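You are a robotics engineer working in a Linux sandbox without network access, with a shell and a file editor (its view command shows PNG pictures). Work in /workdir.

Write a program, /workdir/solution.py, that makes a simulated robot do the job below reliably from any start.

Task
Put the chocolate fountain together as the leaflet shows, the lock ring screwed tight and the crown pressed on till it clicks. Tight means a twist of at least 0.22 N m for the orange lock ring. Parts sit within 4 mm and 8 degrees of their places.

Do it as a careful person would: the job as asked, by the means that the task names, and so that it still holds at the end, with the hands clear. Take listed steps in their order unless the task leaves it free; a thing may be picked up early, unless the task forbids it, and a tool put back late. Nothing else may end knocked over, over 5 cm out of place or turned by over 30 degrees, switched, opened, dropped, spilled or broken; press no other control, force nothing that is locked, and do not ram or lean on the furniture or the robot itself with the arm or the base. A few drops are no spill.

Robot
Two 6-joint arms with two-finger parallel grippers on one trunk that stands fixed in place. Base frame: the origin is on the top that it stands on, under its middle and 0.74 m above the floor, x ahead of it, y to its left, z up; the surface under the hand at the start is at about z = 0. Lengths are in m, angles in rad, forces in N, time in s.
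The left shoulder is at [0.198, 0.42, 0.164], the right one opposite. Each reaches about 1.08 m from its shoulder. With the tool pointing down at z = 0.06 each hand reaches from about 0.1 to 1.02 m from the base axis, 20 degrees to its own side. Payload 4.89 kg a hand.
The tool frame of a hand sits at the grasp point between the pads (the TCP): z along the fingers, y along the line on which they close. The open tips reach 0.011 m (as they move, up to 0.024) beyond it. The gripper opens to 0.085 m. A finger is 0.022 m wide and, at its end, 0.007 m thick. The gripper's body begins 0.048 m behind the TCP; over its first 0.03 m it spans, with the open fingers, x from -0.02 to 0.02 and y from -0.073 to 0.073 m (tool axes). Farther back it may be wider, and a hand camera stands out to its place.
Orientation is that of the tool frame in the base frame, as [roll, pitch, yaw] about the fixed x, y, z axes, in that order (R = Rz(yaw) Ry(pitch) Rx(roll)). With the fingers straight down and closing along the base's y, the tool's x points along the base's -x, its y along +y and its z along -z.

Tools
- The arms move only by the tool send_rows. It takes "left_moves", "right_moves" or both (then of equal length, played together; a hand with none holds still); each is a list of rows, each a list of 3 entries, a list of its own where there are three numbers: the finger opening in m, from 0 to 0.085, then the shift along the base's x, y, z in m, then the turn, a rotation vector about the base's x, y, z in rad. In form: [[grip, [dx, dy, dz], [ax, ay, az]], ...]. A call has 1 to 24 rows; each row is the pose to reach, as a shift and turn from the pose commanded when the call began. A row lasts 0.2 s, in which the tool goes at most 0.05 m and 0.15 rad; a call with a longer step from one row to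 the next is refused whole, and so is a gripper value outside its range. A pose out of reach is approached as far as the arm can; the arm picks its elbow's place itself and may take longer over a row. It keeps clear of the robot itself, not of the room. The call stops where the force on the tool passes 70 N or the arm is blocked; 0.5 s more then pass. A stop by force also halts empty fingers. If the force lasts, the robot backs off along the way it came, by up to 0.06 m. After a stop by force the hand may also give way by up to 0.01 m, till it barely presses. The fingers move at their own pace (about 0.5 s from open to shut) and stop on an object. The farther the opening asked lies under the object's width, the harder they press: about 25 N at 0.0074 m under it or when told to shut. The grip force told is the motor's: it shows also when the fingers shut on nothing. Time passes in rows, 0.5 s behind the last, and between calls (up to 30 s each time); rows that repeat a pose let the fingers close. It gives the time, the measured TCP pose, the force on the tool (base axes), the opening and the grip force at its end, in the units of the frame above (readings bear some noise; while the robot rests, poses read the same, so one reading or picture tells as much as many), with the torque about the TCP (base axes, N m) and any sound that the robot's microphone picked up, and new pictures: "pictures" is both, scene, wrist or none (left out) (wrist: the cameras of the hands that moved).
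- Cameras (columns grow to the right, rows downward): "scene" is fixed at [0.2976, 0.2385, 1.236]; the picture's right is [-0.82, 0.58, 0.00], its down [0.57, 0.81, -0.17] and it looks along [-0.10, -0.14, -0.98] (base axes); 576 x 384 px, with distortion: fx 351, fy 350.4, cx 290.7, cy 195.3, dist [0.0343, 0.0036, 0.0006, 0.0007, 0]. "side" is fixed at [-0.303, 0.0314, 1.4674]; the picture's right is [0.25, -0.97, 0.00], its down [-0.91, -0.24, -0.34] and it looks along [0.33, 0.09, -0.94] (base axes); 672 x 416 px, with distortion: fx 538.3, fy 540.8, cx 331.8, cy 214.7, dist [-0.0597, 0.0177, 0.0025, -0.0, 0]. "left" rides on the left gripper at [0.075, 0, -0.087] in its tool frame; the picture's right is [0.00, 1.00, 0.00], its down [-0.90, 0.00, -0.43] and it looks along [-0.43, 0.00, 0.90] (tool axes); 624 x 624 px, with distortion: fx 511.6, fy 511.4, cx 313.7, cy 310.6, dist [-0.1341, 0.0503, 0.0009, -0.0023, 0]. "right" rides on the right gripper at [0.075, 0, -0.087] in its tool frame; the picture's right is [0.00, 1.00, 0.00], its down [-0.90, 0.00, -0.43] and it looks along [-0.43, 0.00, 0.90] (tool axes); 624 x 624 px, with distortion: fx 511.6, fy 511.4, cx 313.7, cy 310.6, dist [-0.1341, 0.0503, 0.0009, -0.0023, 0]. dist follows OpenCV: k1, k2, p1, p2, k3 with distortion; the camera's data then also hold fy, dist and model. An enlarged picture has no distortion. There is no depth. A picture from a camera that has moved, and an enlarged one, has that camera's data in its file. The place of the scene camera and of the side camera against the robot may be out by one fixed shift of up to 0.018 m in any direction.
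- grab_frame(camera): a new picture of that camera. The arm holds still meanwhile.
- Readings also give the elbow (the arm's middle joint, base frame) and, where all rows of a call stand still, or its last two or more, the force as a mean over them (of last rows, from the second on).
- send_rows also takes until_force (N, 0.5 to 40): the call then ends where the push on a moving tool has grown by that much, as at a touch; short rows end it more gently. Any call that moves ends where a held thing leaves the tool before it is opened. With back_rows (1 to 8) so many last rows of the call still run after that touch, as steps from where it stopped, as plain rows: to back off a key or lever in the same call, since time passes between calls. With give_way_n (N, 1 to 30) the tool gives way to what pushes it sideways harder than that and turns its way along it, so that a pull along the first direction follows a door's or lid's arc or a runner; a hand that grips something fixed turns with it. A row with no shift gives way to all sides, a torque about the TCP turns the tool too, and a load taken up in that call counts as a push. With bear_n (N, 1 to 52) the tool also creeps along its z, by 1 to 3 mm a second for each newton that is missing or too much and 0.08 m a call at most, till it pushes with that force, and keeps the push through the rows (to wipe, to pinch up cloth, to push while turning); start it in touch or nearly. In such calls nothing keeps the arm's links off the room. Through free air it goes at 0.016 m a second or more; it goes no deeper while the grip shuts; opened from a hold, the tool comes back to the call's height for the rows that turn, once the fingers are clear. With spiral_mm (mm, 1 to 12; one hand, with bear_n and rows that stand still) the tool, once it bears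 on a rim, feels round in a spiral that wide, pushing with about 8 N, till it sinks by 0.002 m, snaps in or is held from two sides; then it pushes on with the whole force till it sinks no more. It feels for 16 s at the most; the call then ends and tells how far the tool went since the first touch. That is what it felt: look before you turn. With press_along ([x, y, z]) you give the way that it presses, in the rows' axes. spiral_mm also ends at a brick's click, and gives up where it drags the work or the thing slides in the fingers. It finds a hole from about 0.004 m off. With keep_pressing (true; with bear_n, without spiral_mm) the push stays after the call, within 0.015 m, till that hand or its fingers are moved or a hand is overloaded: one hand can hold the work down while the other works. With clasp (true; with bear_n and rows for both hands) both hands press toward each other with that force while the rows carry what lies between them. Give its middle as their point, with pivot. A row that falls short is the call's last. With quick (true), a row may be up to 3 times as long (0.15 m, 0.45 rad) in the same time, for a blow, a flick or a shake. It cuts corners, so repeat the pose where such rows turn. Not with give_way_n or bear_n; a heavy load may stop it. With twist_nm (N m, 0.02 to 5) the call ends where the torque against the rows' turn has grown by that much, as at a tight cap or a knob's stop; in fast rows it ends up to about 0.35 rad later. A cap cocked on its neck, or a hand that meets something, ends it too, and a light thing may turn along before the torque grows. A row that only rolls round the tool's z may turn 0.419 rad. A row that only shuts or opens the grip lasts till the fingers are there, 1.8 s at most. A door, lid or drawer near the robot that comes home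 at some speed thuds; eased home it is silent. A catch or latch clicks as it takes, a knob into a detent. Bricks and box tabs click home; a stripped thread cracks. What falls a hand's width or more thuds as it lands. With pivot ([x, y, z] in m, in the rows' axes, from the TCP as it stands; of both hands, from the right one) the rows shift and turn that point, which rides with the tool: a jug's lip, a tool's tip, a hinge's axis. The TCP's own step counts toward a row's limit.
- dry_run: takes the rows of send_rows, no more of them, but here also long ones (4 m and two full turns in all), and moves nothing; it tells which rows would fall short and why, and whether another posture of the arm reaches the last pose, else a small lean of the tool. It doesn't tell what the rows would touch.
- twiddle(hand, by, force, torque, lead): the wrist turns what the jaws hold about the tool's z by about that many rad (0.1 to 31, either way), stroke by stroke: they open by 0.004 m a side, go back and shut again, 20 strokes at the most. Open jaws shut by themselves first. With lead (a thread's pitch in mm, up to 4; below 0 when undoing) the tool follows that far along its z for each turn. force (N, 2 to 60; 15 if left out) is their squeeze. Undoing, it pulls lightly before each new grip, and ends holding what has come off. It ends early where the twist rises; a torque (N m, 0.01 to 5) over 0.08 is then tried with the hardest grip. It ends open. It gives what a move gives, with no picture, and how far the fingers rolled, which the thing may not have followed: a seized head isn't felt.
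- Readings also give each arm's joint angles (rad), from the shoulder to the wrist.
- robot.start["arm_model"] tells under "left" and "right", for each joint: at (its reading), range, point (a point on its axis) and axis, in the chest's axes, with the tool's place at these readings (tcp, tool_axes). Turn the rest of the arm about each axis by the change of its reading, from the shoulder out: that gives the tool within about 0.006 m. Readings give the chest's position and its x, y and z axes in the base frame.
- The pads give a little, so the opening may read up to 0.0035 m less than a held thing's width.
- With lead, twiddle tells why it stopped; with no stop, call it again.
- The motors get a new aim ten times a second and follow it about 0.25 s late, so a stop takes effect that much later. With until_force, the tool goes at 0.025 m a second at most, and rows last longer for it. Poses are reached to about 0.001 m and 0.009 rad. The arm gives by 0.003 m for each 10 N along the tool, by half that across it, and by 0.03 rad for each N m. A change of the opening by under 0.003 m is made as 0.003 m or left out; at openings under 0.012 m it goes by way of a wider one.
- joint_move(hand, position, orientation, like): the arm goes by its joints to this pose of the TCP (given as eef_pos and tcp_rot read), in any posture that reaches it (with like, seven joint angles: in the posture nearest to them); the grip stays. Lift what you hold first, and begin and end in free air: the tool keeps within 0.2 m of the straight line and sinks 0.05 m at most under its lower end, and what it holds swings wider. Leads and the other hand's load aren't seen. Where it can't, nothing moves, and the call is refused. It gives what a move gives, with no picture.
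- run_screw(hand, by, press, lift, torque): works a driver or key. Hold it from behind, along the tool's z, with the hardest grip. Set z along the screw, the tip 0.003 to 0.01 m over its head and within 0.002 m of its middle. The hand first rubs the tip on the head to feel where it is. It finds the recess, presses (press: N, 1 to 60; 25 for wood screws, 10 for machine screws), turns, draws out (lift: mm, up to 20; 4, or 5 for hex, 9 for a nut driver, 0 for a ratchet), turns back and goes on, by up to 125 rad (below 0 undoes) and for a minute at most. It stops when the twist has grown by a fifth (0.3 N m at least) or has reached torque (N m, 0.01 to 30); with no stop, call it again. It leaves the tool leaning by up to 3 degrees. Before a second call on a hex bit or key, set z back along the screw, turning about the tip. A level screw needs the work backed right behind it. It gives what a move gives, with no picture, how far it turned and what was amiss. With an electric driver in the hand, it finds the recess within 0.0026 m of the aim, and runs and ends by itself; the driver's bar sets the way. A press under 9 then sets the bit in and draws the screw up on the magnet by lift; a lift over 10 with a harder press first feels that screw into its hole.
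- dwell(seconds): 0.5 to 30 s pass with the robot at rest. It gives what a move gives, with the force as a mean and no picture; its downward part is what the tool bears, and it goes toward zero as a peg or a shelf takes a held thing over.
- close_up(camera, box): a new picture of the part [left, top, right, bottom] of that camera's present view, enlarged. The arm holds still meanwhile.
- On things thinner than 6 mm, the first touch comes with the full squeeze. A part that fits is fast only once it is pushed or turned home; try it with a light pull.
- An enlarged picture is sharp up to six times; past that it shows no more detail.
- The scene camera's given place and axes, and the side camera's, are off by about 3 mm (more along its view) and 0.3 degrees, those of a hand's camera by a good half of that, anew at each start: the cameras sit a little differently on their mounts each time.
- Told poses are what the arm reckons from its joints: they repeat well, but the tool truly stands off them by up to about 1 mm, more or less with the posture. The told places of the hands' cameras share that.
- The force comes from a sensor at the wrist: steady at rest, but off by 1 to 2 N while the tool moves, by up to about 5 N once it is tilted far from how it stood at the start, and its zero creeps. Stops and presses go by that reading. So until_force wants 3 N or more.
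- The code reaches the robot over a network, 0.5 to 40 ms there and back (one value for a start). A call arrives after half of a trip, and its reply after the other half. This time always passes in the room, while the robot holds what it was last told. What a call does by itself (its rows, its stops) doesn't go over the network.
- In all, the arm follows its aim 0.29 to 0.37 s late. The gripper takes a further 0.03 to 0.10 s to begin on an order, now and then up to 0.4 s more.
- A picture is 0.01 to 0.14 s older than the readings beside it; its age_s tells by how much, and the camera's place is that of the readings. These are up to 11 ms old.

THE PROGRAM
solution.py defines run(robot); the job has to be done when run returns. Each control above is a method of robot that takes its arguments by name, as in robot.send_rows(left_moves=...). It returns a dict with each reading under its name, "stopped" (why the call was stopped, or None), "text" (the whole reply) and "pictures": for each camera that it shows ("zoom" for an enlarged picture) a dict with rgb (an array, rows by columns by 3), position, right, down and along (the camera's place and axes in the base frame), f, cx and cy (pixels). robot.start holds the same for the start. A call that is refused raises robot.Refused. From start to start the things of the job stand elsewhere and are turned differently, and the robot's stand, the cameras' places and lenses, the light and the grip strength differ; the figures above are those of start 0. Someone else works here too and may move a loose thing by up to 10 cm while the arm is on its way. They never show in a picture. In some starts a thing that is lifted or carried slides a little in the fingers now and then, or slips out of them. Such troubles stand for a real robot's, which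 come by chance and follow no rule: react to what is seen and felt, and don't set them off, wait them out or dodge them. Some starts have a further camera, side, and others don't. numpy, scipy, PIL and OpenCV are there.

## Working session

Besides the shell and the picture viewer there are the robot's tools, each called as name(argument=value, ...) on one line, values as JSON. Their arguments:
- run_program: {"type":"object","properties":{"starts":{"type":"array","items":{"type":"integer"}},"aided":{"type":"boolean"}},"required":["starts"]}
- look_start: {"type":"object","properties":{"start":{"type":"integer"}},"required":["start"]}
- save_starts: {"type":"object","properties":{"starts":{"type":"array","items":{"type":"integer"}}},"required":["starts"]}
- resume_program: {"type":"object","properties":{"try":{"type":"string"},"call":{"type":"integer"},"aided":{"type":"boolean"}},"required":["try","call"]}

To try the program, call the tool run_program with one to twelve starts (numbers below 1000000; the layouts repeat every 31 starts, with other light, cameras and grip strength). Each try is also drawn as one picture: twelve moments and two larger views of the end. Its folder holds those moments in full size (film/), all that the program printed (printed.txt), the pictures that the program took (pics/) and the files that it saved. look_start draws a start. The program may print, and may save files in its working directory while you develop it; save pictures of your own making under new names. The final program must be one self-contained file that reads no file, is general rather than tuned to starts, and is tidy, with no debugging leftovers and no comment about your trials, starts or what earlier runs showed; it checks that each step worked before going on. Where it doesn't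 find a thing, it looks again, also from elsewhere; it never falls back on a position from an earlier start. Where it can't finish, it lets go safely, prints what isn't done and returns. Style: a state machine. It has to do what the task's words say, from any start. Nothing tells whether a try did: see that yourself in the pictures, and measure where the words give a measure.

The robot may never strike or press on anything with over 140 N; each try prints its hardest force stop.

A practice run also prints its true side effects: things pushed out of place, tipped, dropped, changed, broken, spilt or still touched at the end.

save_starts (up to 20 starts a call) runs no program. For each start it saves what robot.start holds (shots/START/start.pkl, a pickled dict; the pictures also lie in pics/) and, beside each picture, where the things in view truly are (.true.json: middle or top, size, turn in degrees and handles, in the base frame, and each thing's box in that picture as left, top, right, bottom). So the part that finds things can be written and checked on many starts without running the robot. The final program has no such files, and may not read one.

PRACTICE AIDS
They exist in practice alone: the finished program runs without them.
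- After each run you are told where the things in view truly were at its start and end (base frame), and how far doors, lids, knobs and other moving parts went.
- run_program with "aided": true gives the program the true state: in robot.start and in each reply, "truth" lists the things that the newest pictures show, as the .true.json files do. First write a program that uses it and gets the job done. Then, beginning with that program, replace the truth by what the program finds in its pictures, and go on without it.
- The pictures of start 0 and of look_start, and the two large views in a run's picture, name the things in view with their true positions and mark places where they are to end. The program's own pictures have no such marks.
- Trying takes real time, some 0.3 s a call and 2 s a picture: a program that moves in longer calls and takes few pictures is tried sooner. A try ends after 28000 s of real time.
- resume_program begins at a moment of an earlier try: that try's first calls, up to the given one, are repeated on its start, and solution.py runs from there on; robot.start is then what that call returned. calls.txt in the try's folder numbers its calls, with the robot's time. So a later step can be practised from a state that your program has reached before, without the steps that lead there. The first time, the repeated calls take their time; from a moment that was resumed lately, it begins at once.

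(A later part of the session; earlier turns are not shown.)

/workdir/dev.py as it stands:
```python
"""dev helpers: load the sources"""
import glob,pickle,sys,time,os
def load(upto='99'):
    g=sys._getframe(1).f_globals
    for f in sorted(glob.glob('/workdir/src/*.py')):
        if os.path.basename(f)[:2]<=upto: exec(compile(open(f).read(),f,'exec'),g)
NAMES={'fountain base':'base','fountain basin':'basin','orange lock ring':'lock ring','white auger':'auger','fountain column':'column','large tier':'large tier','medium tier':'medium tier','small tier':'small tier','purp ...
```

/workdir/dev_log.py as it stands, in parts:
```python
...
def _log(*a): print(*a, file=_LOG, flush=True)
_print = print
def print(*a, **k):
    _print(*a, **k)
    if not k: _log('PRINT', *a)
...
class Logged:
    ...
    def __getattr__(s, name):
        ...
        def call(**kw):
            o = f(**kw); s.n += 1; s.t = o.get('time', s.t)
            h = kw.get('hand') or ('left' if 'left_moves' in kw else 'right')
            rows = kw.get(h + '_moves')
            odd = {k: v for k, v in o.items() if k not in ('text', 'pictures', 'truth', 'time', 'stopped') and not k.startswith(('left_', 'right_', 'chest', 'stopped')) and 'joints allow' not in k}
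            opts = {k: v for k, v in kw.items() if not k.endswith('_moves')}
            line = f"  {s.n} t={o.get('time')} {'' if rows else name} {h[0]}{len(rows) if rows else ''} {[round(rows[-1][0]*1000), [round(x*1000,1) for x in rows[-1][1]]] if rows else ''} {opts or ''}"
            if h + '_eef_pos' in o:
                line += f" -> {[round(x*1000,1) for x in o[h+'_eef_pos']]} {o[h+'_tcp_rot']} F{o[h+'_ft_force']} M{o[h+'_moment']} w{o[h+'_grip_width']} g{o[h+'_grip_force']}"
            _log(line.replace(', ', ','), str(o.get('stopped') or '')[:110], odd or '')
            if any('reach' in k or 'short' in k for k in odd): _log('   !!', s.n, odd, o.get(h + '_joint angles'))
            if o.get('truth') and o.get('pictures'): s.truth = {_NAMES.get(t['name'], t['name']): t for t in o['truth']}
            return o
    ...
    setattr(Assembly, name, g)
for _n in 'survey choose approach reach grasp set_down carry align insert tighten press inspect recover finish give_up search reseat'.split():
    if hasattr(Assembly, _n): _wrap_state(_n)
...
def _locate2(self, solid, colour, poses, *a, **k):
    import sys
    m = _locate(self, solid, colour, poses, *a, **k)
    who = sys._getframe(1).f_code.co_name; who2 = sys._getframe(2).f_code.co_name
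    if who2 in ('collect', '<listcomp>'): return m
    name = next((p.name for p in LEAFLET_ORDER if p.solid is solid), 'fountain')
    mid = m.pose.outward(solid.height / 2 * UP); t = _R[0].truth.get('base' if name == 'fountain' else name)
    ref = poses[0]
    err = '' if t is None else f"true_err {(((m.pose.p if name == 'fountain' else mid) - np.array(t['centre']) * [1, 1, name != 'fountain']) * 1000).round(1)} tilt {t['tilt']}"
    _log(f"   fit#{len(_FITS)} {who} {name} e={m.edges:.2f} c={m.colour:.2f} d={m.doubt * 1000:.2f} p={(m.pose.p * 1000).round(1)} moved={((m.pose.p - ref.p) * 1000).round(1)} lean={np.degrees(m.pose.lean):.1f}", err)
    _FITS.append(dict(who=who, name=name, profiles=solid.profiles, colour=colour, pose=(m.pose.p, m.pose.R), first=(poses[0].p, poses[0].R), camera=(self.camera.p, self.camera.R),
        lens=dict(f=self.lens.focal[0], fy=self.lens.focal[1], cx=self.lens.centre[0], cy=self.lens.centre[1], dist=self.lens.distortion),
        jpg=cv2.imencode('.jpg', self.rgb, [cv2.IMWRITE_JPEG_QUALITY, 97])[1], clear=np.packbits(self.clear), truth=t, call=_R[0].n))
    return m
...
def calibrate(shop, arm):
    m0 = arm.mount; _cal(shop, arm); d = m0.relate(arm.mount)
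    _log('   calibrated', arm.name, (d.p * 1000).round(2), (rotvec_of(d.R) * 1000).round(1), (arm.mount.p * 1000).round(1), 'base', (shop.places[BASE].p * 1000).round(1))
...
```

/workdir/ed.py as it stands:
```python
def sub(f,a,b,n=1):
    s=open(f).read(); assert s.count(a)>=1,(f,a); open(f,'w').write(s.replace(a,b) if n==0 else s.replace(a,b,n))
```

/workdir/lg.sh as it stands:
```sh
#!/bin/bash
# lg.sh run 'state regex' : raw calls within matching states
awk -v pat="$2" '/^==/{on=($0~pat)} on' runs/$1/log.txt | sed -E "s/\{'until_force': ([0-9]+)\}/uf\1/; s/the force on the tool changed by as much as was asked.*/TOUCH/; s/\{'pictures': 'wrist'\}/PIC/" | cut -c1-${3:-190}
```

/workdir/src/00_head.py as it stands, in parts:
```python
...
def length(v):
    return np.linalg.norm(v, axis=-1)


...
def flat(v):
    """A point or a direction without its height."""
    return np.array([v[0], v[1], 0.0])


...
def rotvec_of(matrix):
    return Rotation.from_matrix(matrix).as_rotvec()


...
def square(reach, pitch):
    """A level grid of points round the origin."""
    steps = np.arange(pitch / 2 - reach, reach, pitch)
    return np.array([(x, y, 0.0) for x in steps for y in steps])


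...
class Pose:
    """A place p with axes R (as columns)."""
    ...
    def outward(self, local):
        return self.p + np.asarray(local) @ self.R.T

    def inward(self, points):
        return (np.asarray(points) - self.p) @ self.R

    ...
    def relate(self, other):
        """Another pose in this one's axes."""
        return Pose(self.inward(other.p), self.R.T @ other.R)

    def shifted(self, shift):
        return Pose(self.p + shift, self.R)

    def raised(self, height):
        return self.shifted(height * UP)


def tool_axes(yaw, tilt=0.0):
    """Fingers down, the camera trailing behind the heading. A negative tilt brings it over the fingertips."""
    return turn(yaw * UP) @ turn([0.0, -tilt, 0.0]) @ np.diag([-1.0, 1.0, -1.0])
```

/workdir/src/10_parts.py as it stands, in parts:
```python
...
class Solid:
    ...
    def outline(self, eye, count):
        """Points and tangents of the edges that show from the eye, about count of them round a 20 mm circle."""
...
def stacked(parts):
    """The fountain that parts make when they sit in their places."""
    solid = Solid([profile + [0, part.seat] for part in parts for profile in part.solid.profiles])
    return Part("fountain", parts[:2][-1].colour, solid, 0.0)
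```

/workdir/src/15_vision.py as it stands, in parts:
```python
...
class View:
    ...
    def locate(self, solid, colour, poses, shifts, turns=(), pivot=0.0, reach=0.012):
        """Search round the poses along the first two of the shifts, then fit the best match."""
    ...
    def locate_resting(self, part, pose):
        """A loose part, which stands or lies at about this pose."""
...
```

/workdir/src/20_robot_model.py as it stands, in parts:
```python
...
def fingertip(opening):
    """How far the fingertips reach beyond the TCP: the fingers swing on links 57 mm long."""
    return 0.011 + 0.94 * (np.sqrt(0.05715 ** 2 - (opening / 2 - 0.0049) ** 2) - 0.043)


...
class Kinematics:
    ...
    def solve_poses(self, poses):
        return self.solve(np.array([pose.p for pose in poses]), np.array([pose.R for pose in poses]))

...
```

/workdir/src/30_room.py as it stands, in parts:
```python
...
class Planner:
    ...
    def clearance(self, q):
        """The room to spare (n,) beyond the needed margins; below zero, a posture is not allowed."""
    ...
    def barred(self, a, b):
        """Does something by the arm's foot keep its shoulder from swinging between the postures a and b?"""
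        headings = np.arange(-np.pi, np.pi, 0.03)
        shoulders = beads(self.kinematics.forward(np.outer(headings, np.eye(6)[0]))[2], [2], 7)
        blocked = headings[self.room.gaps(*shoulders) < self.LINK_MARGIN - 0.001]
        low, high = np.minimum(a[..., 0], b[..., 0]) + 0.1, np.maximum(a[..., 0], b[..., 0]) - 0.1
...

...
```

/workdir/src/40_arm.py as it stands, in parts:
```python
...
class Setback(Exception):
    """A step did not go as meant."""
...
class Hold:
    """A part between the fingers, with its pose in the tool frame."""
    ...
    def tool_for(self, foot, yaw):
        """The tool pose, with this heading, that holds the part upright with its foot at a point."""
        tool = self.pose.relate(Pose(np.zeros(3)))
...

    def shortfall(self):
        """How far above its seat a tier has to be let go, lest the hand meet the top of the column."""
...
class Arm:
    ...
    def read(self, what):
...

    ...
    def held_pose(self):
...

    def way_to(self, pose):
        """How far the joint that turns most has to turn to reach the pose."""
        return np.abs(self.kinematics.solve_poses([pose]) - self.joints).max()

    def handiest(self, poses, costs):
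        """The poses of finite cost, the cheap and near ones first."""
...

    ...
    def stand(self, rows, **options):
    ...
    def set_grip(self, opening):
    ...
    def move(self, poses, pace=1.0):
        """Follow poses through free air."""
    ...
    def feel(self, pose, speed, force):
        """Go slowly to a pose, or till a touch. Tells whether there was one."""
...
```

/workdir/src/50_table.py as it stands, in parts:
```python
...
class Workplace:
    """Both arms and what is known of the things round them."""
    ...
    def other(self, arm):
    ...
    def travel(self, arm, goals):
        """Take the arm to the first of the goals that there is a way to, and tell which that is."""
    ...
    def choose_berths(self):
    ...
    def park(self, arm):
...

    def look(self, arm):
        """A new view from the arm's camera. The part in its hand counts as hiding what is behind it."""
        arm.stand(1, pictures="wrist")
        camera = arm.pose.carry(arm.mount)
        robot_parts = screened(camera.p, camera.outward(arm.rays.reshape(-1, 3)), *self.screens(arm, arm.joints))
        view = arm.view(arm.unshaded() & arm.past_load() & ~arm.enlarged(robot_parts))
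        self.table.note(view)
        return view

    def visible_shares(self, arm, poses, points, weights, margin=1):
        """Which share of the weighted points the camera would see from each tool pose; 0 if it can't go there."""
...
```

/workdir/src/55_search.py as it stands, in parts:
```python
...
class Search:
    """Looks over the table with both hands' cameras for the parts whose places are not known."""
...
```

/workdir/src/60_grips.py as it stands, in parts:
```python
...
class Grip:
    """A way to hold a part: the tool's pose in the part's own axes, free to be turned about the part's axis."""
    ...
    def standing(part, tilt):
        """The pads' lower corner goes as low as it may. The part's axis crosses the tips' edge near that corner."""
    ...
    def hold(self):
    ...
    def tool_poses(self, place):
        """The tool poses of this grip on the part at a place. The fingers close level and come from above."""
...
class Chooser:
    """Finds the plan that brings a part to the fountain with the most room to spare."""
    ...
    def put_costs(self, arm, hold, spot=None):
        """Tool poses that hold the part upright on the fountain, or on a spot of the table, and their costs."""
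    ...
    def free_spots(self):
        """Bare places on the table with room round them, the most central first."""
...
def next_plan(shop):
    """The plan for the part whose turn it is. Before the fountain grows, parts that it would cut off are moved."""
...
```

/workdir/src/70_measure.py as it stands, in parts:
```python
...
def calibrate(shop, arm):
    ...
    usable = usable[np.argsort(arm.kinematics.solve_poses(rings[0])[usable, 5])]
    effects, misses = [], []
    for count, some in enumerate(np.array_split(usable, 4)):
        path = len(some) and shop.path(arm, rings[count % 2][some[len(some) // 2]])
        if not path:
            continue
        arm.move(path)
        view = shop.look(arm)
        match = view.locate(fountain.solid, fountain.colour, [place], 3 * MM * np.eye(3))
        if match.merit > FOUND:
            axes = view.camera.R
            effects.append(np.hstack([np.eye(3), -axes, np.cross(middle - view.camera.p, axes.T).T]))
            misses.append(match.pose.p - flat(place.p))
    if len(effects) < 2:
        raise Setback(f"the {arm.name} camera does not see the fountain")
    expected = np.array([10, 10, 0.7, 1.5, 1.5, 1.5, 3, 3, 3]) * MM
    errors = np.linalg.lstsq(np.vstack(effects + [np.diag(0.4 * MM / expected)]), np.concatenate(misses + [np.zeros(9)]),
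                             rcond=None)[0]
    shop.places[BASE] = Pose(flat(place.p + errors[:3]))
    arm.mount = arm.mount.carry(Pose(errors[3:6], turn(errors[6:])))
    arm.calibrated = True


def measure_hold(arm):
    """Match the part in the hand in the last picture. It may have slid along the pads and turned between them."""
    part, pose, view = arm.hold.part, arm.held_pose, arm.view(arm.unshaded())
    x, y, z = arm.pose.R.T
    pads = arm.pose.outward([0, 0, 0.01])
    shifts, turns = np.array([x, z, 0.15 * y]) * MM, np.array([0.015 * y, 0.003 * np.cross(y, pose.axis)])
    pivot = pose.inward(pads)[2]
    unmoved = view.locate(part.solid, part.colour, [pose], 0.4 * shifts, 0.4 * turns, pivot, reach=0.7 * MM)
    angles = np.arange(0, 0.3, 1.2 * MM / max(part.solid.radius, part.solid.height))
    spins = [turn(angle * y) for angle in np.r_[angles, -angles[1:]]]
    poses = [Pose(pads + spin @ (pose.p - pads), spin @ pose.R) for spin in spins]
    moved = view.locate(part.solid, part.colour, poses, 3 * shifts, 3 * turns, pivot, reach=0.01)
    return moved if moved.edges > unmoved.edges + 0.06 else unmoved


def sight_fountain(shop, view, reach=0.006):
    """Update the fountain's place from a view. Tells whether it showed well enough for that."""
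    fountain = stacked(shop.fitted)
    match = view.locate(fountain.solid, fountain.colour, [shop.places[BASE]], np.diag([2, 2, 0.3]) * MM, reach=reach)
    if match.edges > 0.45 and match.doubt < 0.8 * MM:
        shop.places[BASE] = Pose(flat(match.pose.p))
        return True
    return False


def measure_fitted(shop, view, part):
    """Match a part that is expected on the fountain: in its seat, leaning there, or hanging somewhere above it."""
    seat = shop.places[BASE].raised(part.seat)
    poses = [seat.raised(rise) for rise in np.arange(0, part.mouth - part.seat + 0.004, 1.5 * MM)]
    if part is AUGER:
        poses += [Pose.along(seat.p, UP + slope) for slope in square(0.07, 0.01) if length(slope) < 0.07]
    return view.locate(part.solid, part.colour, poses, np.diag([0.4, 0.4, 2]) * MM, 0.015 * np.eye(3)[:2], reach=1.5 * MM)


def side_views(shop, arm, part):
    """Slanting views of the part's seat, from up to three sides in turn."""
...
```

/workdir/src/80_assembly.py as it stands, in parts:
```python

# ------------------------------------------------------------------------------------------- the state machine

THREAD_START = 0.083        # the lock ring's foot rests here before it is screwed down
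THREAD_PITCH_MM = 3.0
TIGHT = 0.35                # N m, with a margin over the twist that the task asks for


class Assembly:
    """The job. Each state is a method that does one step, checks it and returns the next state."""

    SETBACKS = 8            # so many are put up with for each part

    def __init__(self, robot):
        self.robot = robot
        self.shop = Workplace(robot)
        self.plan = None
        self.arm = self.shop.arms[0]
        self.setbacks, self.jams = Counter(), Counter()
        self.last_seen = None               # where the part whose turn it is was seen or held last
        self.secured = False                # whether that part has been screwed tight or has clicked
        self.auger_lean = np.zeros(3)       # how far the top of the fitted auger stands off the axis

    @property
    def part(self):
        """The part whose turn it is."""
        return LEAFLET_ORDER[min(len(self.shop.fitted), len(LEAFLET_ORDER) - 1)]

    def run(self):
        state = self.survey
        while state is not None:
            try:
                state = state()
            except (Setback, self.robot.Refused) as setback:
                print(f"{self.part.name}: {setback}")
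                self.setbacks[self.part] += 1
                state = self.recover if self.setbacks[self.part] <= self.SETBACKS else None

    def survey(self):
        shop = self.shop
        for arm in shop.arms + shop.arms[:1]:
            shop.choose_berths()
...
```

```bash
cd /workdir && mkdir -p snap && cp -r src snap/ && (OMP_NUM_THREADS=1 nohup python3 t_plan.py m2 m3 m4 m5 > plan_m.txt 2>&1 &) ; grep -n 'fit#' runs/018_start1/log.txt | sed -n '14,44p' | cut -c1-190; ./lg.sh 018_start1 'insert column' | cut -c1-150
```

```text
82:   fit#13 measure_hold lock ring e=0.82 c=1.00 d=0.23 p=[237.5  46.2 141.6] moved=[-0.  -0.  -0.3] lean=0.9 true_err [ 0.5  0.4 -0.4] tilt 0
83:   fit#14 sight_fountain fountain e=0.77 c=0.94 d=0.13 p=[237.8  95.8  -0.2] moved=[ 0.   0.2 -0.2] lean=0.0 true_err [-0.2  0.8 -0.2] tilt 0
93:   fit#15 measure_fitted lock ring e=0.85 c=0.75 d=0.52 p=[237.6  95.5  83. ] moved=[-0.2 -0.3  6. ] lean=0.3 true_err [ 0.6  0.5 -0. ] tilt 0
97:   fit#16 sight_fountain fountain e=0.72 c=0.80 d=0.11 p=[237.2  96.2  -0. ] moved=[-0.5  0.4 -0. ] lean=0.0 true_err [ 0.2  1.2 -0. ] tilt 0
98:   fit#17 measure_fitted lock ring e=0.84 c=0.81 d=0.41 p=[237.6  95.9  82.9] moved=[ 0.4 -0.3  5.9] lean=0.7 true_err [ 0.6  0.8 -0.1] tilt 0
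107:   fit#18 measure_fitted lock ring e=0.81 c=0.59 d=0.54 p=[237.1  96.5  76.8] moved=[-0.1  0.3 -0.2] lean=0.6 true_err [ 0.2 -0.5 -0.2] tilt 0
113:   fit#19 locate_resting auger e=0.75 c=1.00 d=0.63 p=[478.7 -61.5   6. ] moved=[ 0.2 -1.1  0. ] lean=0.0 true_err [-0.3  0.4 -0.5] tilt 0
118:   fit#20 locate_resting auger e=0.65 c=0.96 d=0.58 p=[478.  -61.3   6. ] moved=[-0.7  0.3 -0. ] lean=0.1 true_err [-1.1  0.7 -0.5] tilt 0
127:   fit#21 measure_hold auger e=0.75 c=0.53 d=0.40 p=[219.   60.2 111.5] moved=[ 0.9 -0.1 -0.4] lean=0.4 true_err [-0.5  0.2 -1. ] tilt 0
128:   fit#22 measure_hold auger e=0.75 c=0.54 d=1.70 p=[216.   61.1 122.1] moved=[-2.1  0.8 10.1] lean=2.0 true_err [-0.5  0.2  9.5] tilt 0
129:   fit#23 sight_fountain fountain e=0.84 c=0.87 d=0.22 p=[236.4  97.2  -0. ] moved=[-0.8  1.  -0. ] lean=0.0 true_err [-0.6  0.2 -0. ] tilt 0
139:   fit#24 measure_fitted auger e=0.63 c=0.61 d=0.93 p=[236.2  97.1  58.6] moved=[-0.3 -0.1  0.6] lean=0.4 true_err [-1.3  1.   0.1] tilt 1
146:   fit#25 calibrate fountain e=0.81 c=0.84 d=0.34 p=[237.   95.3  -1.2] moved=[ 0.6 -1.9 -1.2] lean=0.0 true_err [ 0.  -1.7 -1.2] tilt 0
149:   fit#26 calibrate fountain e=0.77 c=0.89 d=0.60 p=[234.6  96.9  -1. ] moved=[-1.8 -0.3 -1. ] lean=0.0 true_err [-2.4 -0.1 -1. ] tilt 0
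152:   fit#27 calibrate fountain e=0.72 c=0.88 d=0.34 p=[236.6  99.8  -1.3] moved=[ 0.1  2.6 -1.3] lean=0.0 true_err [-0.4  2.8 -1.3] tilt 0
155:   fit#28 calibrate fountain e=0.77 c=0.84 d=0.60 p=[239.   98.5  -1.2] moved=[ 2.5  1.3 -1.2] lean=0.0 true_err [ 2.   1.5 -1.2] tilt 0
160:   fit#29 locate_resting column e=0.68 c=0.61 d=0.38 p=[ 258.7 -238.9    5.9] moved=[0.8 0.9 5.9] lean=0.4 true_err [-0.8 -1.1  5.9] tilt 0
165:   fit#30 locate_resting column e=0.90 c=0.43 d=0.24 p=[ 259.7 -238.7   -0.1] moved=[ 1.   0.2 -0.1] lean=0.1 true_err [ 0.8 -0.8 -0.1] tilt 0
174:   fit#31 locate_resting column e=0.89 c=0.57 d=0.34 p=[ 259.6 -238.1   -0. ] moved=[-0.1  0.6 -0. ] lean=0.2 true_err [ 0.6 -0.4 -0. ] tilt 0
179:   fit#32 locate_resting column e=0.87 c=0.36 d=0.23 p=[ 259.4 -238.3   -0.1] moved=[-0.2 -0.1 -0.1] lean=0.1 true_err [ 0.5 -0.4 -0.1] tilt 0
188:   fit#33 measure_hold column e=0.59 c=0.42 d=0.31 p=[247.4 114.7 227.4] moved=[ 0.4 -0.3 -1. ] lean=0.4 true_err [0.  0.4 0.4] tilt 0
189:   fit#34 measure_hold column e=0.90 c=0.44 d=0.34 p=[247.5 114.8 226.5] moved=[ 0.5 -0.2 -1.8] lean=0.2 true_err [ 0.5  0.6 -0.5] tilt 0
190:   fit#35 sight_fountain fountain e=0.73 c=0.92 d=0.32 p=[236.4  97.6   0. ] moved=[-0.5  0.2  0. ] lean=0.0 true_err [-0.6  0.6  0. ] tilt 0
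205:   fit#36 measure_hold column e=0.46 c=0.44 d=0.34 p=[245.7 114.5 228.6] moved=[-0.4 -0.7 -0.5] lean=0.2 true_err [ 0.9 -0.3  4.6] tilt 1
206:   fit#37 measure_hold column e=0.89 c=0.47 d=0.38 p=[246.4 115.7 223.3] moved=[ 0.3  0.5 -5.8] lean=0.6 true_err [ 1.1  0.  -0.7] tilt 1
207:   fit#38 sight_fountain fountain e=0.85 c=0.91 d=0.31 p=[236.6  96.9  -0. ] moved=[ 0.2 -0.8 -0. ] lean=0.0 true_err [-0.4 -0.1 -0. ] tilt 0
220:   fit#39 measure_fitted column e=0.85 c=0.29 d=0.63 p=[236.5  96.6  72.5] moved=[-0.  -0.3  0.5] lean=0.3 true_err [ 0.6 -0.7  0.5] tilt 0
226:   fit#40 locate_resting large tier e=0.80 c=0.86 d=0.20 p=[ 213.8 -122.6    0.1] moved=[-0.  -2.9  0.1] lean=0.0 true_err [ 0.8 -0.6  0.1] tilt 0
231:   fit#41 locate_resting large tier e=0.93 c=0.96 d=0.12 p=[ 213.6 -122.7    0. ] moved=[-0.1 -0.   0. ] lean=0.0 true_err [ 0.6 -0.7  0. ] tilt 0
240:   fit#42 measure_hold large tier e=0.49 c=0.98 d=0.22 p=[236.6  96.8 233.7] moved=[-0.2 -0.2 -0. ] lean=0.3 true_err [ 0.6 -0.1 -0.3] tilt 0
241:   fit#43 measure_hold large tier e=0.89 c=0.97 d=0.18 p=[236.6  96.3 233.8] moved=[-0.1 -0.7  0. ] lean=0.1 true_err [ 0.6 -0.6 -0.2] tilt 0
== insert column t=317.2 call=110 cpu=28 
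  111 t=319.5  r5 [0,[-10.2,-16.8,-11.5]]  -> [235.4,95.8,355.8] [-3.135,0.152,-2.096] F[0.3,-1.2,-1.9] M[0.17,0.03,0.02] w0.0237 g43.3  
  112 t=321.6  r7 [0,[-0.2,-0.5,-18.5]] uf5 -> [235.2,95.8,337.4] [-3.142,0.159,-2.096] F[-0.5,-0.7,-0.8] M[0.07,-0.09,-0.02] w0.0237 g42.5  
  113 t=324.2  r10 [0,[-1.0,-0.4,-28.1]] uf5 -> [233.6,94.9,308.8] [-3.142,0.159,-2.096] F[0.4,-0.5,-1.9] M[0.06,0.03,0.02] w0.0237 g42.6  
  114 t=327.6  r14 [0,[0.3,0.2,-45.8]] uf5 -> [234.5,95.4,263.5] [-3.142,0.159,-2.096] F[-0.2,0.0,-1.5] M[0.01,-0.06,-0.01] w0.0237 g42.3  
  115 t=331.1  r14 [0,[-0.3,-0.0,-46.2]] uf5 -> [234.2,95.0,218.0] [-3.134,0.152,-2.096] F[0.5,-0.1,1.3] M[0.02,0.04,0.0] w0.0237 g43.0  
  116 t=332.3  r8 [0,[-0.0,0.4,-6.9]] uf4 -> [234.3,95.0,218.0] [-3.137,0.152,-2.096] F[0.4,0.2,0.9] M[-0.01,0.03,-0.01] w0.0237 g42.8 stopped in row 
PRINT column: it stuck 6 mm above its seat
== insert column t=337.6 call=119 cpu=29 
  120 t=339.9  r5 [0,[-8.1,-17.6,-8.2]]  -> [236.2,95.7,361.5] [-3.136,0.15,-2.087] F[0.0,0.0,-1.0] M[-0.01,-0.01,0.01] w0.0237 g43.6  
  121 t=342.0  r7 [0,[-0.3,-0.5,-18.4]] uf5 -> [236.2,95.3,343.1] [3.141,0.145,-2.098] F[0.2,-0.1,-1.0] M[-0.01,0.03,-0.01] w0.0237 g43.0  
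  122 t=344.6  r10 [0,[-1.4,0.1,-28.0]] uf5 -> [234.7,95.3,315.2] [3.141,0.145,-2.098] F[0.4,-0.8,-1.6] M[0.1,0.04,0.0] w0.0237 g42.8  
  123 t=348.0  r14 [0,[0.1,0.0,-46.1]] uf5 -> [234.7,95.3,268.8] [3.141,0.145,-2.098] F[0.0,-0.4,-1.2] M[0.04,-0.02,0.0] w0.0237 g42.9  
  124 t=351.5  r14 [0,[0.1,0.1,-45.7]] uf5 -> [235.0,95.4,223.4] [-3.136,0.15,-2.096] F[0.4,-0.2,-0.9] M[0.01,0.05,0.01] w0.0237 g43.1  
  125 t=353.7  r8 [0,[-0.2,-0.0,-6.5]] uf4 -> [234.7,95.5,217.9] [-3.138,0.147,-2.096] F[1.7,-0.8,2.3] M[0.09,-0.07,0.02] w0.0237 g42.5  
  126 t=354.9  r2 [48,[0.0,0.0,0.0]]  -> [234.8,95.3,216.8] [-3.138,0.147,-2.096] F[0.0,-0.9,0.1] M[0.1,-0.02,0.0] w0.0481 g0.0  
  127 t=356.8  r6 [48,[0.0,0.0,60.0]]  -> [234.6,94.9,277.3] [-3.138,0.147,-2.096] F[1.1,-0.6,-0.6] M[0.08,0.14,0.0] w0.0481 g0.1  
```

```bash
cd /workdir && python3 - <<'E'
from ed import sub
sub('src/70_measure.py','''    return moved if moved.edges > unmoved.edges + 0.06 else unmoved
''','''    return moved if moved.edges > unmoved.edges + (0.06 if moved.doubt < 0.8 * MM else 0.25) else unmoved
''')
s=open('src/70_measure.py').read()
i=s.index('def sight_fountain'); j=s.index('def measure_fitted')
s=s[:i]+'''def match_fountain(shop, view, shifts):
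    """Match the fountain as it should look by now. If it turns out to stand elsewhere, that is a setback."""
    fountain, place = stacked(shop.fitted), shop.places[BASE]
    match = view.locate(fountain.solid, fountain.colour, [place], shifts)
    if match.edges < 0.55:
        elsewhere = view.locate(fountain.solid, fountain.colour, [place], shifts, reach=0.11)
        if elsewhere.edges > match.edges + 0.2 and elsewhere.merit > FOUND:
            match = elsewhere
    if match.edges > 0.5 and length(flat(match.pose.p - place.p)) > 0.012:
        shop.places[BASE] = Pose(flat(match.pose.p))
        raise Setback("the fountain has moved")
    return match


def sight_fountain(shop, view):
    """Update the fountain's place from a view. Tells whether it showed well enough for that."""
    match = match_fountain(shop, view, np.diag([2, 2, 0.3]) * MM)
    clear = match.edges > 0.45 and match.doubt < 0.8 * MM
    if clear:
        shop.places[BASE] = Pose(flat(match.pose.p))
    return clear


'''+s[j:]
s=s.replace("match = view.locate(fountain.solid, fountain.colour, [place], 3 * MM * np.eye(3))","match = match_fountain(shop, view, 3 * MM * np.eye(3))")
s=s.replace('''        raise Setback(f"the {arm.name} camera does not see the fountain")''','''        if shop.fitted == [BASE]:
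            del shop.places[BASE]
        raise Setback(f"the {arm.name} camera does not see the fountain")''')
s=s.replace("for slope in square(0.07, 0.01) if length(slope) < 0.07]","for slope in square(0.12, 0.01) if length(slope) < 0.12]")
open('src/70_measure.py','w').write(s)
open('src/80_assembly.py','w').write('''

# ------------------------------------------------------------------------------------------- the state machine

THREAD_START = 0.083        # the lock ring's foot rests here before it is screwed down
THREAD_PITCH_MM = 3.0
TIGHT = (0.35, 0.28)        # N m, well over the twist that the task asks for; the second if the fingers slip


class Assembly:
    """The job. Each state is a method that does one step, checks it and returns the next state."""

    SETBACKS = 10           # so many are put up with for each part

    def __init__(self, robot):
        self.robot = robot
        self.shop = Workplace(robot)
        self.part, self.arm, self.plan = BASIN, self.shop.arms[0], None
        self.setbacks, self.jams = Counter(), Counter()
        self.last_seen = None               # the pose in which the part was seen or held last
        self.secured = False                # whether the part has been screwed tight or has clicked
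        self.auger_lean = np.zeros(3)       # how far the top of the fitted auger stands off the axis

    def run(self):
        state = self.survey
        while state is not None:
            state = self.attempt(state)
            if state is not None and self.setbacks[self.part] > self.SETBACKS:
                state = self.give_up()

    def attempt(self, state):
        try:
            return state()
        except (Setback, self.robot.Refused) as setback:
            self.note(setback)
            return self.recover

    def note(self, setback):
        print(f"{self.part.name}: {setback}")
        self.setbacks[self.part] += 1

    # Finding and taking a part

    def survey(self):
        self.shop.park_both()
        Search(self.shop).run(self.shop.table.work_area, views=4)
        return self.choose

    def choose(self):
        shop = self.shop
        if len(shop.fitted) == len(LEAFLET_ORDER):
            return self.finish
        self.part = LEAFLET_ORDER[len(shop.fitted)]
        if self.part not in shop.places or BASE not in shop.places:
            return self.survey
        self.plan = next_plan(shop)
        self.part = self.plan.grip.part
        self.take_over(self.plan.arm)
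        return self.approach

    def take_over(self, arm):
        self.shop.park(self.shop.other(arm))
        self.arm = arm
        if not arm.calibrated:
            calibrate(self.shop, arm)

    def approach(self):
        """Go over the part and measure where it is now."""
        self.arm.grip = self.plan.grip.opening
        self.shop.travel(self.arm, [self.plan.tool.raised(HOVER)])
        self.measure_part(tolerance=0.014)
        return self.reach

    def measure_part(self, tolerance):
        """Look at the part below the hand and aim the grip anew."""
        shop, part, plan = self.shop, self.part, self.plan
        before = self.last_seen = shop.places.pop(part)
        view = shop.look(self.arm)
        match = measure_fitted(shop, view, part) if before.p[2] > ON_FOUNTAIN else view.locate_resting(part, before)
        if match.merit < FOUND:
            raise Setback("it is not where it was")
        shop.places[part] = match.pose
        aim = plan.tool
        plan.tool = min(plan.grip.tool_poses(match.pose), key=lambda tool: length(rotvec_of(tool.R @ aim.R.T)))
        if length(plan.tool.p - aim.p) > tolerance:
            raise Setback("it has moved")

    def reach(self):
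        """Lower the open fingers round the part, and see that it is still there."""
        arm, plan = self.arm, self.plan
        arm.move([plan.tool.raised(0.06), plan.tool.raised(0.032)], 0.5)
        if arm.feel(plan.tool, 0.025, 5):
            raise Setback("the fingers touched something on their way down")
        self.measure_part(tolerance=0.004)
        return self.grasp

    def grasp(self):
        shop, arm, part, plan = self.shop, self.arm, self.part, self.plan
        arm.set_grip(0.0)
        if abs(arm.opening - plan.grip.width) > 0.004:
            raise Setback(f"the fingers shut to {arm.opening / MM:.0f} mm")
        place = self.last_seen = shop.places.pop(part)
        meant = plan.grip.hold.pose
        arm.hold = Hold(part, meant.shifted([1, 0, 1] * (arm.pose.inward(plan.tool.outward(meant.p)) - meant.p)))
        rise = max(HOVER, part.mouth + 0.02 - place.p[2]) if place.p[2] > ON_FOUNTAIN else HOVER
        above = arm.pose.raised(rise)
        arm.move([arm.pose.raised(0.035)], 0.2)
        arm.move([above], 0.5)
        return self.carry if plan.spot is None else self.set_down

    def check_hold(self):
        arm = self.arm
        match = measure_hold(arm)
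        if match.edges < 0.4 or not arm.grips(self.plan.grip.width):
            raise Setback("it can't be made out in the hand")
        arm.hold.pose = arm.pose.relate(match.pose)

    def let_go(self, top):
        """Open the fingers and rise till they are clear above a height."""
        arm = self.arm
        arm.set_grip(self.plan.grip.opening)
        arm.hold = None
        arm.move([arm.pose.raised(max(0.06, top + 0.05 - arm.pose.p[2]))], 0.4)

    def set_down(self):
        """Stand the part on a free spot, to take it anew from there."""
        shop, arm, part, spot = self.shop, self.arm, self.part, self.plan.spot
        poses, costs = Chooser(shop, part).put_costs(arm, arm.hold, spot)
        shop.travel(arm, [pose.raised(HOVER) for pose in arm.handiest(poses, costs)])
        shop.look(arm)
        self.check_hold()
        high, near, down = (arm.hold.tool_for(spot + height * UP, arm.yaw) for height in (0.04, 0.008, -0.003))
        arm.move([high], 0.4)
        if not arm.feel(near, 0.02, 5):
            arm.feel(down, 0.006, 3)
        shop.places[part] = Pose(flat(arm.held_pose.p))
        self.let_go(part.solid.height)
        return self.choose

    # Fitting it

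    def carry(self):
        """Bring the part over the fountain, to where the camera sees most of the fountain past it."""
        shop, arm, part = self.shop, self.arm, self.part
        poses, costs = Chooser(shop, part).put_costs(arm, arm.hold)
        rise = part.mouth + 0.02 - part.seat - arm.hold.shortfall()
        solid, place = stacked(shop.fitted).solid, shop.places[BASE]
        for pose in arm.handiest(poses, costs)[:8]:
            above = pose.raised(rise)
            points = place.outward(solid.outline(place.inward(above.carry(arm.mount).p), 16)[0])
            ahead = np.cross(pose.R[:, 1], UP)
            stands = [above.shifted(way * ahead + side * pose.R[:, 1] + lift * UP)
                      for way in np.arange(-0.1, 0.125, 0.01) for side in (0, -0.04, 0.04) for lift in (0, 0.03)]
            shares = shop.visible_shares(arm, stands, points, np.exp((points[:, 2] - solid.height) / 0.04))
            merits = shares + (shares > 0) - [2 * length(stand.p - above.p) for stand in stands]
            path = shop.path(arm, stands[merits.argmax()])
            if path:
                arm.move(path)
                return self.align
        raise Setback("there is no way to the fountain")

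    def align(self):
        """Measure both the part in the hand and the fountain in one picture, so that its errors cancel."""
        view = self.shop.look(self.arm)
        self.check_hold()
        sight_fountain(self.shop, view)
        return self.insert

    def insert(self):
        """Lower the part along the fountain's axis till it sits."""
        shop, arm, part = self.shop, self.arm, self.part
        yaw, axis = arm.yaw, shop.places[BASE].p
        seat = (THREAD_START if part is RING else part.seat) + arm.hold.shortfall()
        entry = axis + self.auger_lean * (part is COLUMN)

        def at(height, over):
            return arm.hold.tool_for(over + height * UP, yaw)

        arm.move([at(max(arm.held_pose.p[2], part.mouth + 0.012), entry), at(part.mouth + 0.008, entry)], 0.3)
        arm.sounds = ""
        way = [at(part.mouth - 0.012, entry), at(part.mouth - 0.04, axis)] if part is COLUMN else []
        stuck = any(arm.feel(pose, 0.02, 5) for pose in way + [at(seat + 0.005, axis)])
        slack = {RING: 0.004, CROWN: 0.006}.get(part, 0.009)
        if stuck and self.jams[part] and arm.held_pose.p[2] > seat + slack:
            arm.stand(3, bear_n=8, spiral_mm=4, press_along=[0, 0, -1])
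            axis = flat(arm.held_pose.p)
            stuck = arm.held_pose.p[2] > seat + 0.006 and arm.feel(at(seat + 0.005, axis), 0.02, 5)
        if not stuck:
            arm.feel(at(seat - (3 if part is CROWN else 1.2) * MM, axis), 0.006, 12 if part is CROWN else 4)
        short = arm.held_pose.p[2] - seat
        if short > slack:
            self.jams[part] += 1
            raise Setback(f"it stuck {short / MM:.0f} mm above its seat")
        self.secured = part is CROWN and "snap" in arm.sounds
        self.last_seen = arm.held_pose
        self.let_go(max(part.mouth, seat + part.solid.height))
        return self.inspect

    def upright_over_fountain(self, height, opening):
        """Bring a hand that points straight down over the fountain: the one with more room to turn there."""
        shop = self.shop
        poses = [Pose(shop.places[BASE].p + height * UP, tool_axes(yaw)) for yaw in YAWS]
        shop.choose_berths()
        room = {}
        for arm in shop.arms:
            planner = shop.planner(arm, [BASE], opening=opening, other_parked=True)
            joints = arm.kinematics.solve_poses(poses)
            room[arm] = np.where(planner.barred(arm.joints, joints), -1.0, np.minimum(planner.clearance(joints), 0.01))
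        self.take_over(max(shop.arms, key=lambda arm: np.maximum(room[arm], -0.03).mean() + 0.002 * (arm is self.arm)))
        arm = self.arm
        arm.grip = opening
        wrist = np.abs(arm.kinematics.solve_poses(poses)[:, 5])
        shop.travel(arm, [poses[i].raised(0.06) for i in np.argsort(wrist) if room[arm][i] > 0])

    def turn_ring(self, way, torque):
        """Screw the lock ring down (way 1) or up (way -1). Tells why the turning ended."""
        shop = self.shop
        grip = Grip.standing(RING, 0.0)
        self.upright_over_fountain(THREAD_START + grip.tool.p[2], grip.opening)
        arm = self.arm
        view = shop.look(arm)
        sight_fountain(shop, view)
        ring = measure_fitted(shop, view, RING)
        if ring.merit < FOUND:
            raise Setback("it is not on the neck")
        tool = Pose(shop.places[BASE].p + (ring.pose.p[2] + grip.tool.p[2]) * UP, tool_axes(arm.yaw))
        arm.move([tool.raised(0.02)], 0.4)
        if arm.feel(tool, 0.02, 6):
            raise Setback("the fingers touched something on their way down")
        arm.reply = self.robot.twiddle(hand=arm.name, by=20 * way, force=25, torque=torque, lead=THREAD_PITCH_MM * way)
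        stopped = arm.reply["stopped"] or "no stop was felt"
        self.let_go(RING.mouth)
        return stopped

    def tighten(self):
        stopped = self.turn_ring(1, TIGHT[self.jams["thread"] > 1])
        self.secured = "rose to the torque asked for" in stopped
        if not self.secured:
            self.jams["thread"] += 1
            raise Setback(f"it is not tight: {stopped}")
        return self.inspect

    def loosen(self):
        """Back off a ring that has gone tight above its seat, to start it anew."""
        self.note("it is tight above its seat")
        self.turn_ring(-1, 2 * TIGHT[0])
        self.secured = False
        return self.inspect

    def press(self):
        """Push the crown home with the fingertips on its rim."""
        opening = 2 * (CROWN.solid.radius - 4.5 * MM)
        height = CROWN.seat + CROWN.solid.height + fingertip(opening)
        self.upright_over_fountain(height, opening)
        arm = self.arm
        sight_fountain(self.shop, self.shop.look(arm))
        tool = Pose(self.shop.places[BASE].p + height * UP, tool_axes(arm.yaw))
        arm.move([tool.raised(0.015)], 0.3)
        pushed_home = arm.feel(tool.raised(-0.02), 0.008, 35)
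        arm.move([tool.raised(0.06)], 0.4)
        self.secured = "snap" in arm.sounds or pushed_home
        if not self.secured:
            raise Setback("it was not under the fingertips")
        return self.inspect

    def inspect(self):
        """See from the side whether the part sits in its place."""
        shop, part = self.shop, self.part
        astray = None
        for view in side_views(shop, self.arm, part):
            match = measure_fitted(shop, view, part)
            if match.merit < FOUND:
                continue
            rise = match.pose.p[2] - part.seat
            if part is RING and not self.secured and match.pose.p[2] < THREAD_START + 0.003:
                return self.tighten
            if part is CROWN and not self.secured and match.pose.lean < 0.2:
                return self.press
            if abs(rise) < 0.003 and match.pose.lean < (0.125 if part is AUGER else 0.08):
                print(f"{part.name}: fitted, {rise / MM:+.1f} mm and {np.degrees(match.pose.lean):.1f} degrees off its seat")
                if part is AUGER:
                    self.auger_lean = flat(match.pose.axis) * part.solid.height
                shop.fitted.append(part)
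                self.secured, self.last_seen = False, None
                return self.choose
            astray = match.pose
        if astray is None:
            self.note("it is not on the fountain")
            return self.search
        if part is RING and self.secured:
            return self.loosen
        shop.places[part], self.secured = astray, False
        raise Setback("it does not sit in its place")

    # Setbacks and endings

    def search(self):
        """Look for a part that is missing, first round where it was last."""
        table = self.shop.table
        near = length(table.points - flat(self.last_seen.p)) < 0.14 + self.part.solid.radius
        Search(self.shop).run(near + 0.02 * table.work_area, views=1)
        return self.choose

    def recover(self):
        """Get the hand clear after a setback, and pick the job up again."""
        shop, arm, part = self.shop, self.arm, self.part
        if arm.hold is not None and arm.grips(self.plan.grip.width):
            arm.move([arm.pose.raised(max(part.mouth + 0.02 - arm.held_pose.p[2], 0.01))], 0.3)
            return self.carry if self.plan.spot is None else self.set_down
        if arm.hold is not None:
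            self.last_seen, arm.hold = arm.held_pose, None
        if self.plan is not None:
            arm.set_grip(max(arm.grip, self.plan.grip.opening))
        if arm.pose.p[2] < 0.3:
            arm.move([arm.pose.raised(HOVER)], 0.4)
        if part in shop.places or BASE not in shop.places or self.last_seen is None:
            return self.choose
        return self.inspect if length(flat(self.last_seen.p - shop.places[BASE].p)) < 0.11 else self.search

    def finish(self):
        shop = self.shop
        whole = any(sight_fountain(shop, view) for view in side_views(shop, self.arm, MEDIUM_TIER))
        shop.park_both()
        print("The fountain is put together." if whole else "All parts are on, but the fountain does not look as it should.")

    def give_up(self):
        """Put down what is held, get the hands clear, and tell what is not done."""
        for step in (self.recover, self.put_back, self.put_down_here, self.shop.park_both):
            self.attempt(step)
        left = [part.name for part in LEAFLET_ORDER if part not in self.shop.fitted]
        print("Not done: " + (", ".join(left) or "the last look at the fountain"))

    def put_back(self):
        if self.arm.hold is not None:
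            origin, spots = self.last_seen, Chooser(self.shop, self.part).free_spots()
            stood_loose = origin.lean < 1 and origin.p[2] < ON_FOUNTAIN
            self.plan.spot = origin.p if stood_loose or not len(spots) else spots[0]
            self.set_down()

    def put_down_here(self):
        arm = self.arm
        if arm.hold is not None:
            arm.feel(arm.pose.raised(-arm.held_pose.p[2]), 0.02, 4)
            self.let_go(arm.held_pose.p[2] + self.part.solid.height)


def run(robot):
    Assembly(robot).run()
''')
sub('src/40_arm.py','''    def way_to(self, pose):''','''    def grips(self, width):
        """Is something of this width between the shut fingers?"""
        return self.opening > width - 0.005

    def way_to(self, pose):''')
sub('src/50_table.py','''    def look(self, arm):''','''    def park_both(self):
        """One arm may have to make way before the other can get to its best berth."""
        for arm in self.arms + self.arms[:1]:
            self.choose_berths()
            self.park(arm)

    def look(self, arm):''')
sub('dev_log.py',"'joints allow' not in k}","'joints allow' not in k and 'hardest press' not in k}")
sub('dev_log.py',"""if any('reach' in k or 'short' in k for k in odd): _log(""","""if any('lean' in k or 'ram' in k for k in odd): _print('!!', s.n, odd)
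            if any('reach' in k or 'short' in k or 'lean' in k for k in odd): _log(""")
sub('dev_log.py','search reseat','search loosen')
sub('dev_log.py',"who2 in ('collect', '<listcomp>')","'collect' in (who2, sys._getframe(3).f_code.co_name, sys._getframe(4).f_code.co_name)")
E
./build.sh dev_log.py; cat plan_m.txt
```

```text
1994 solution.py
```

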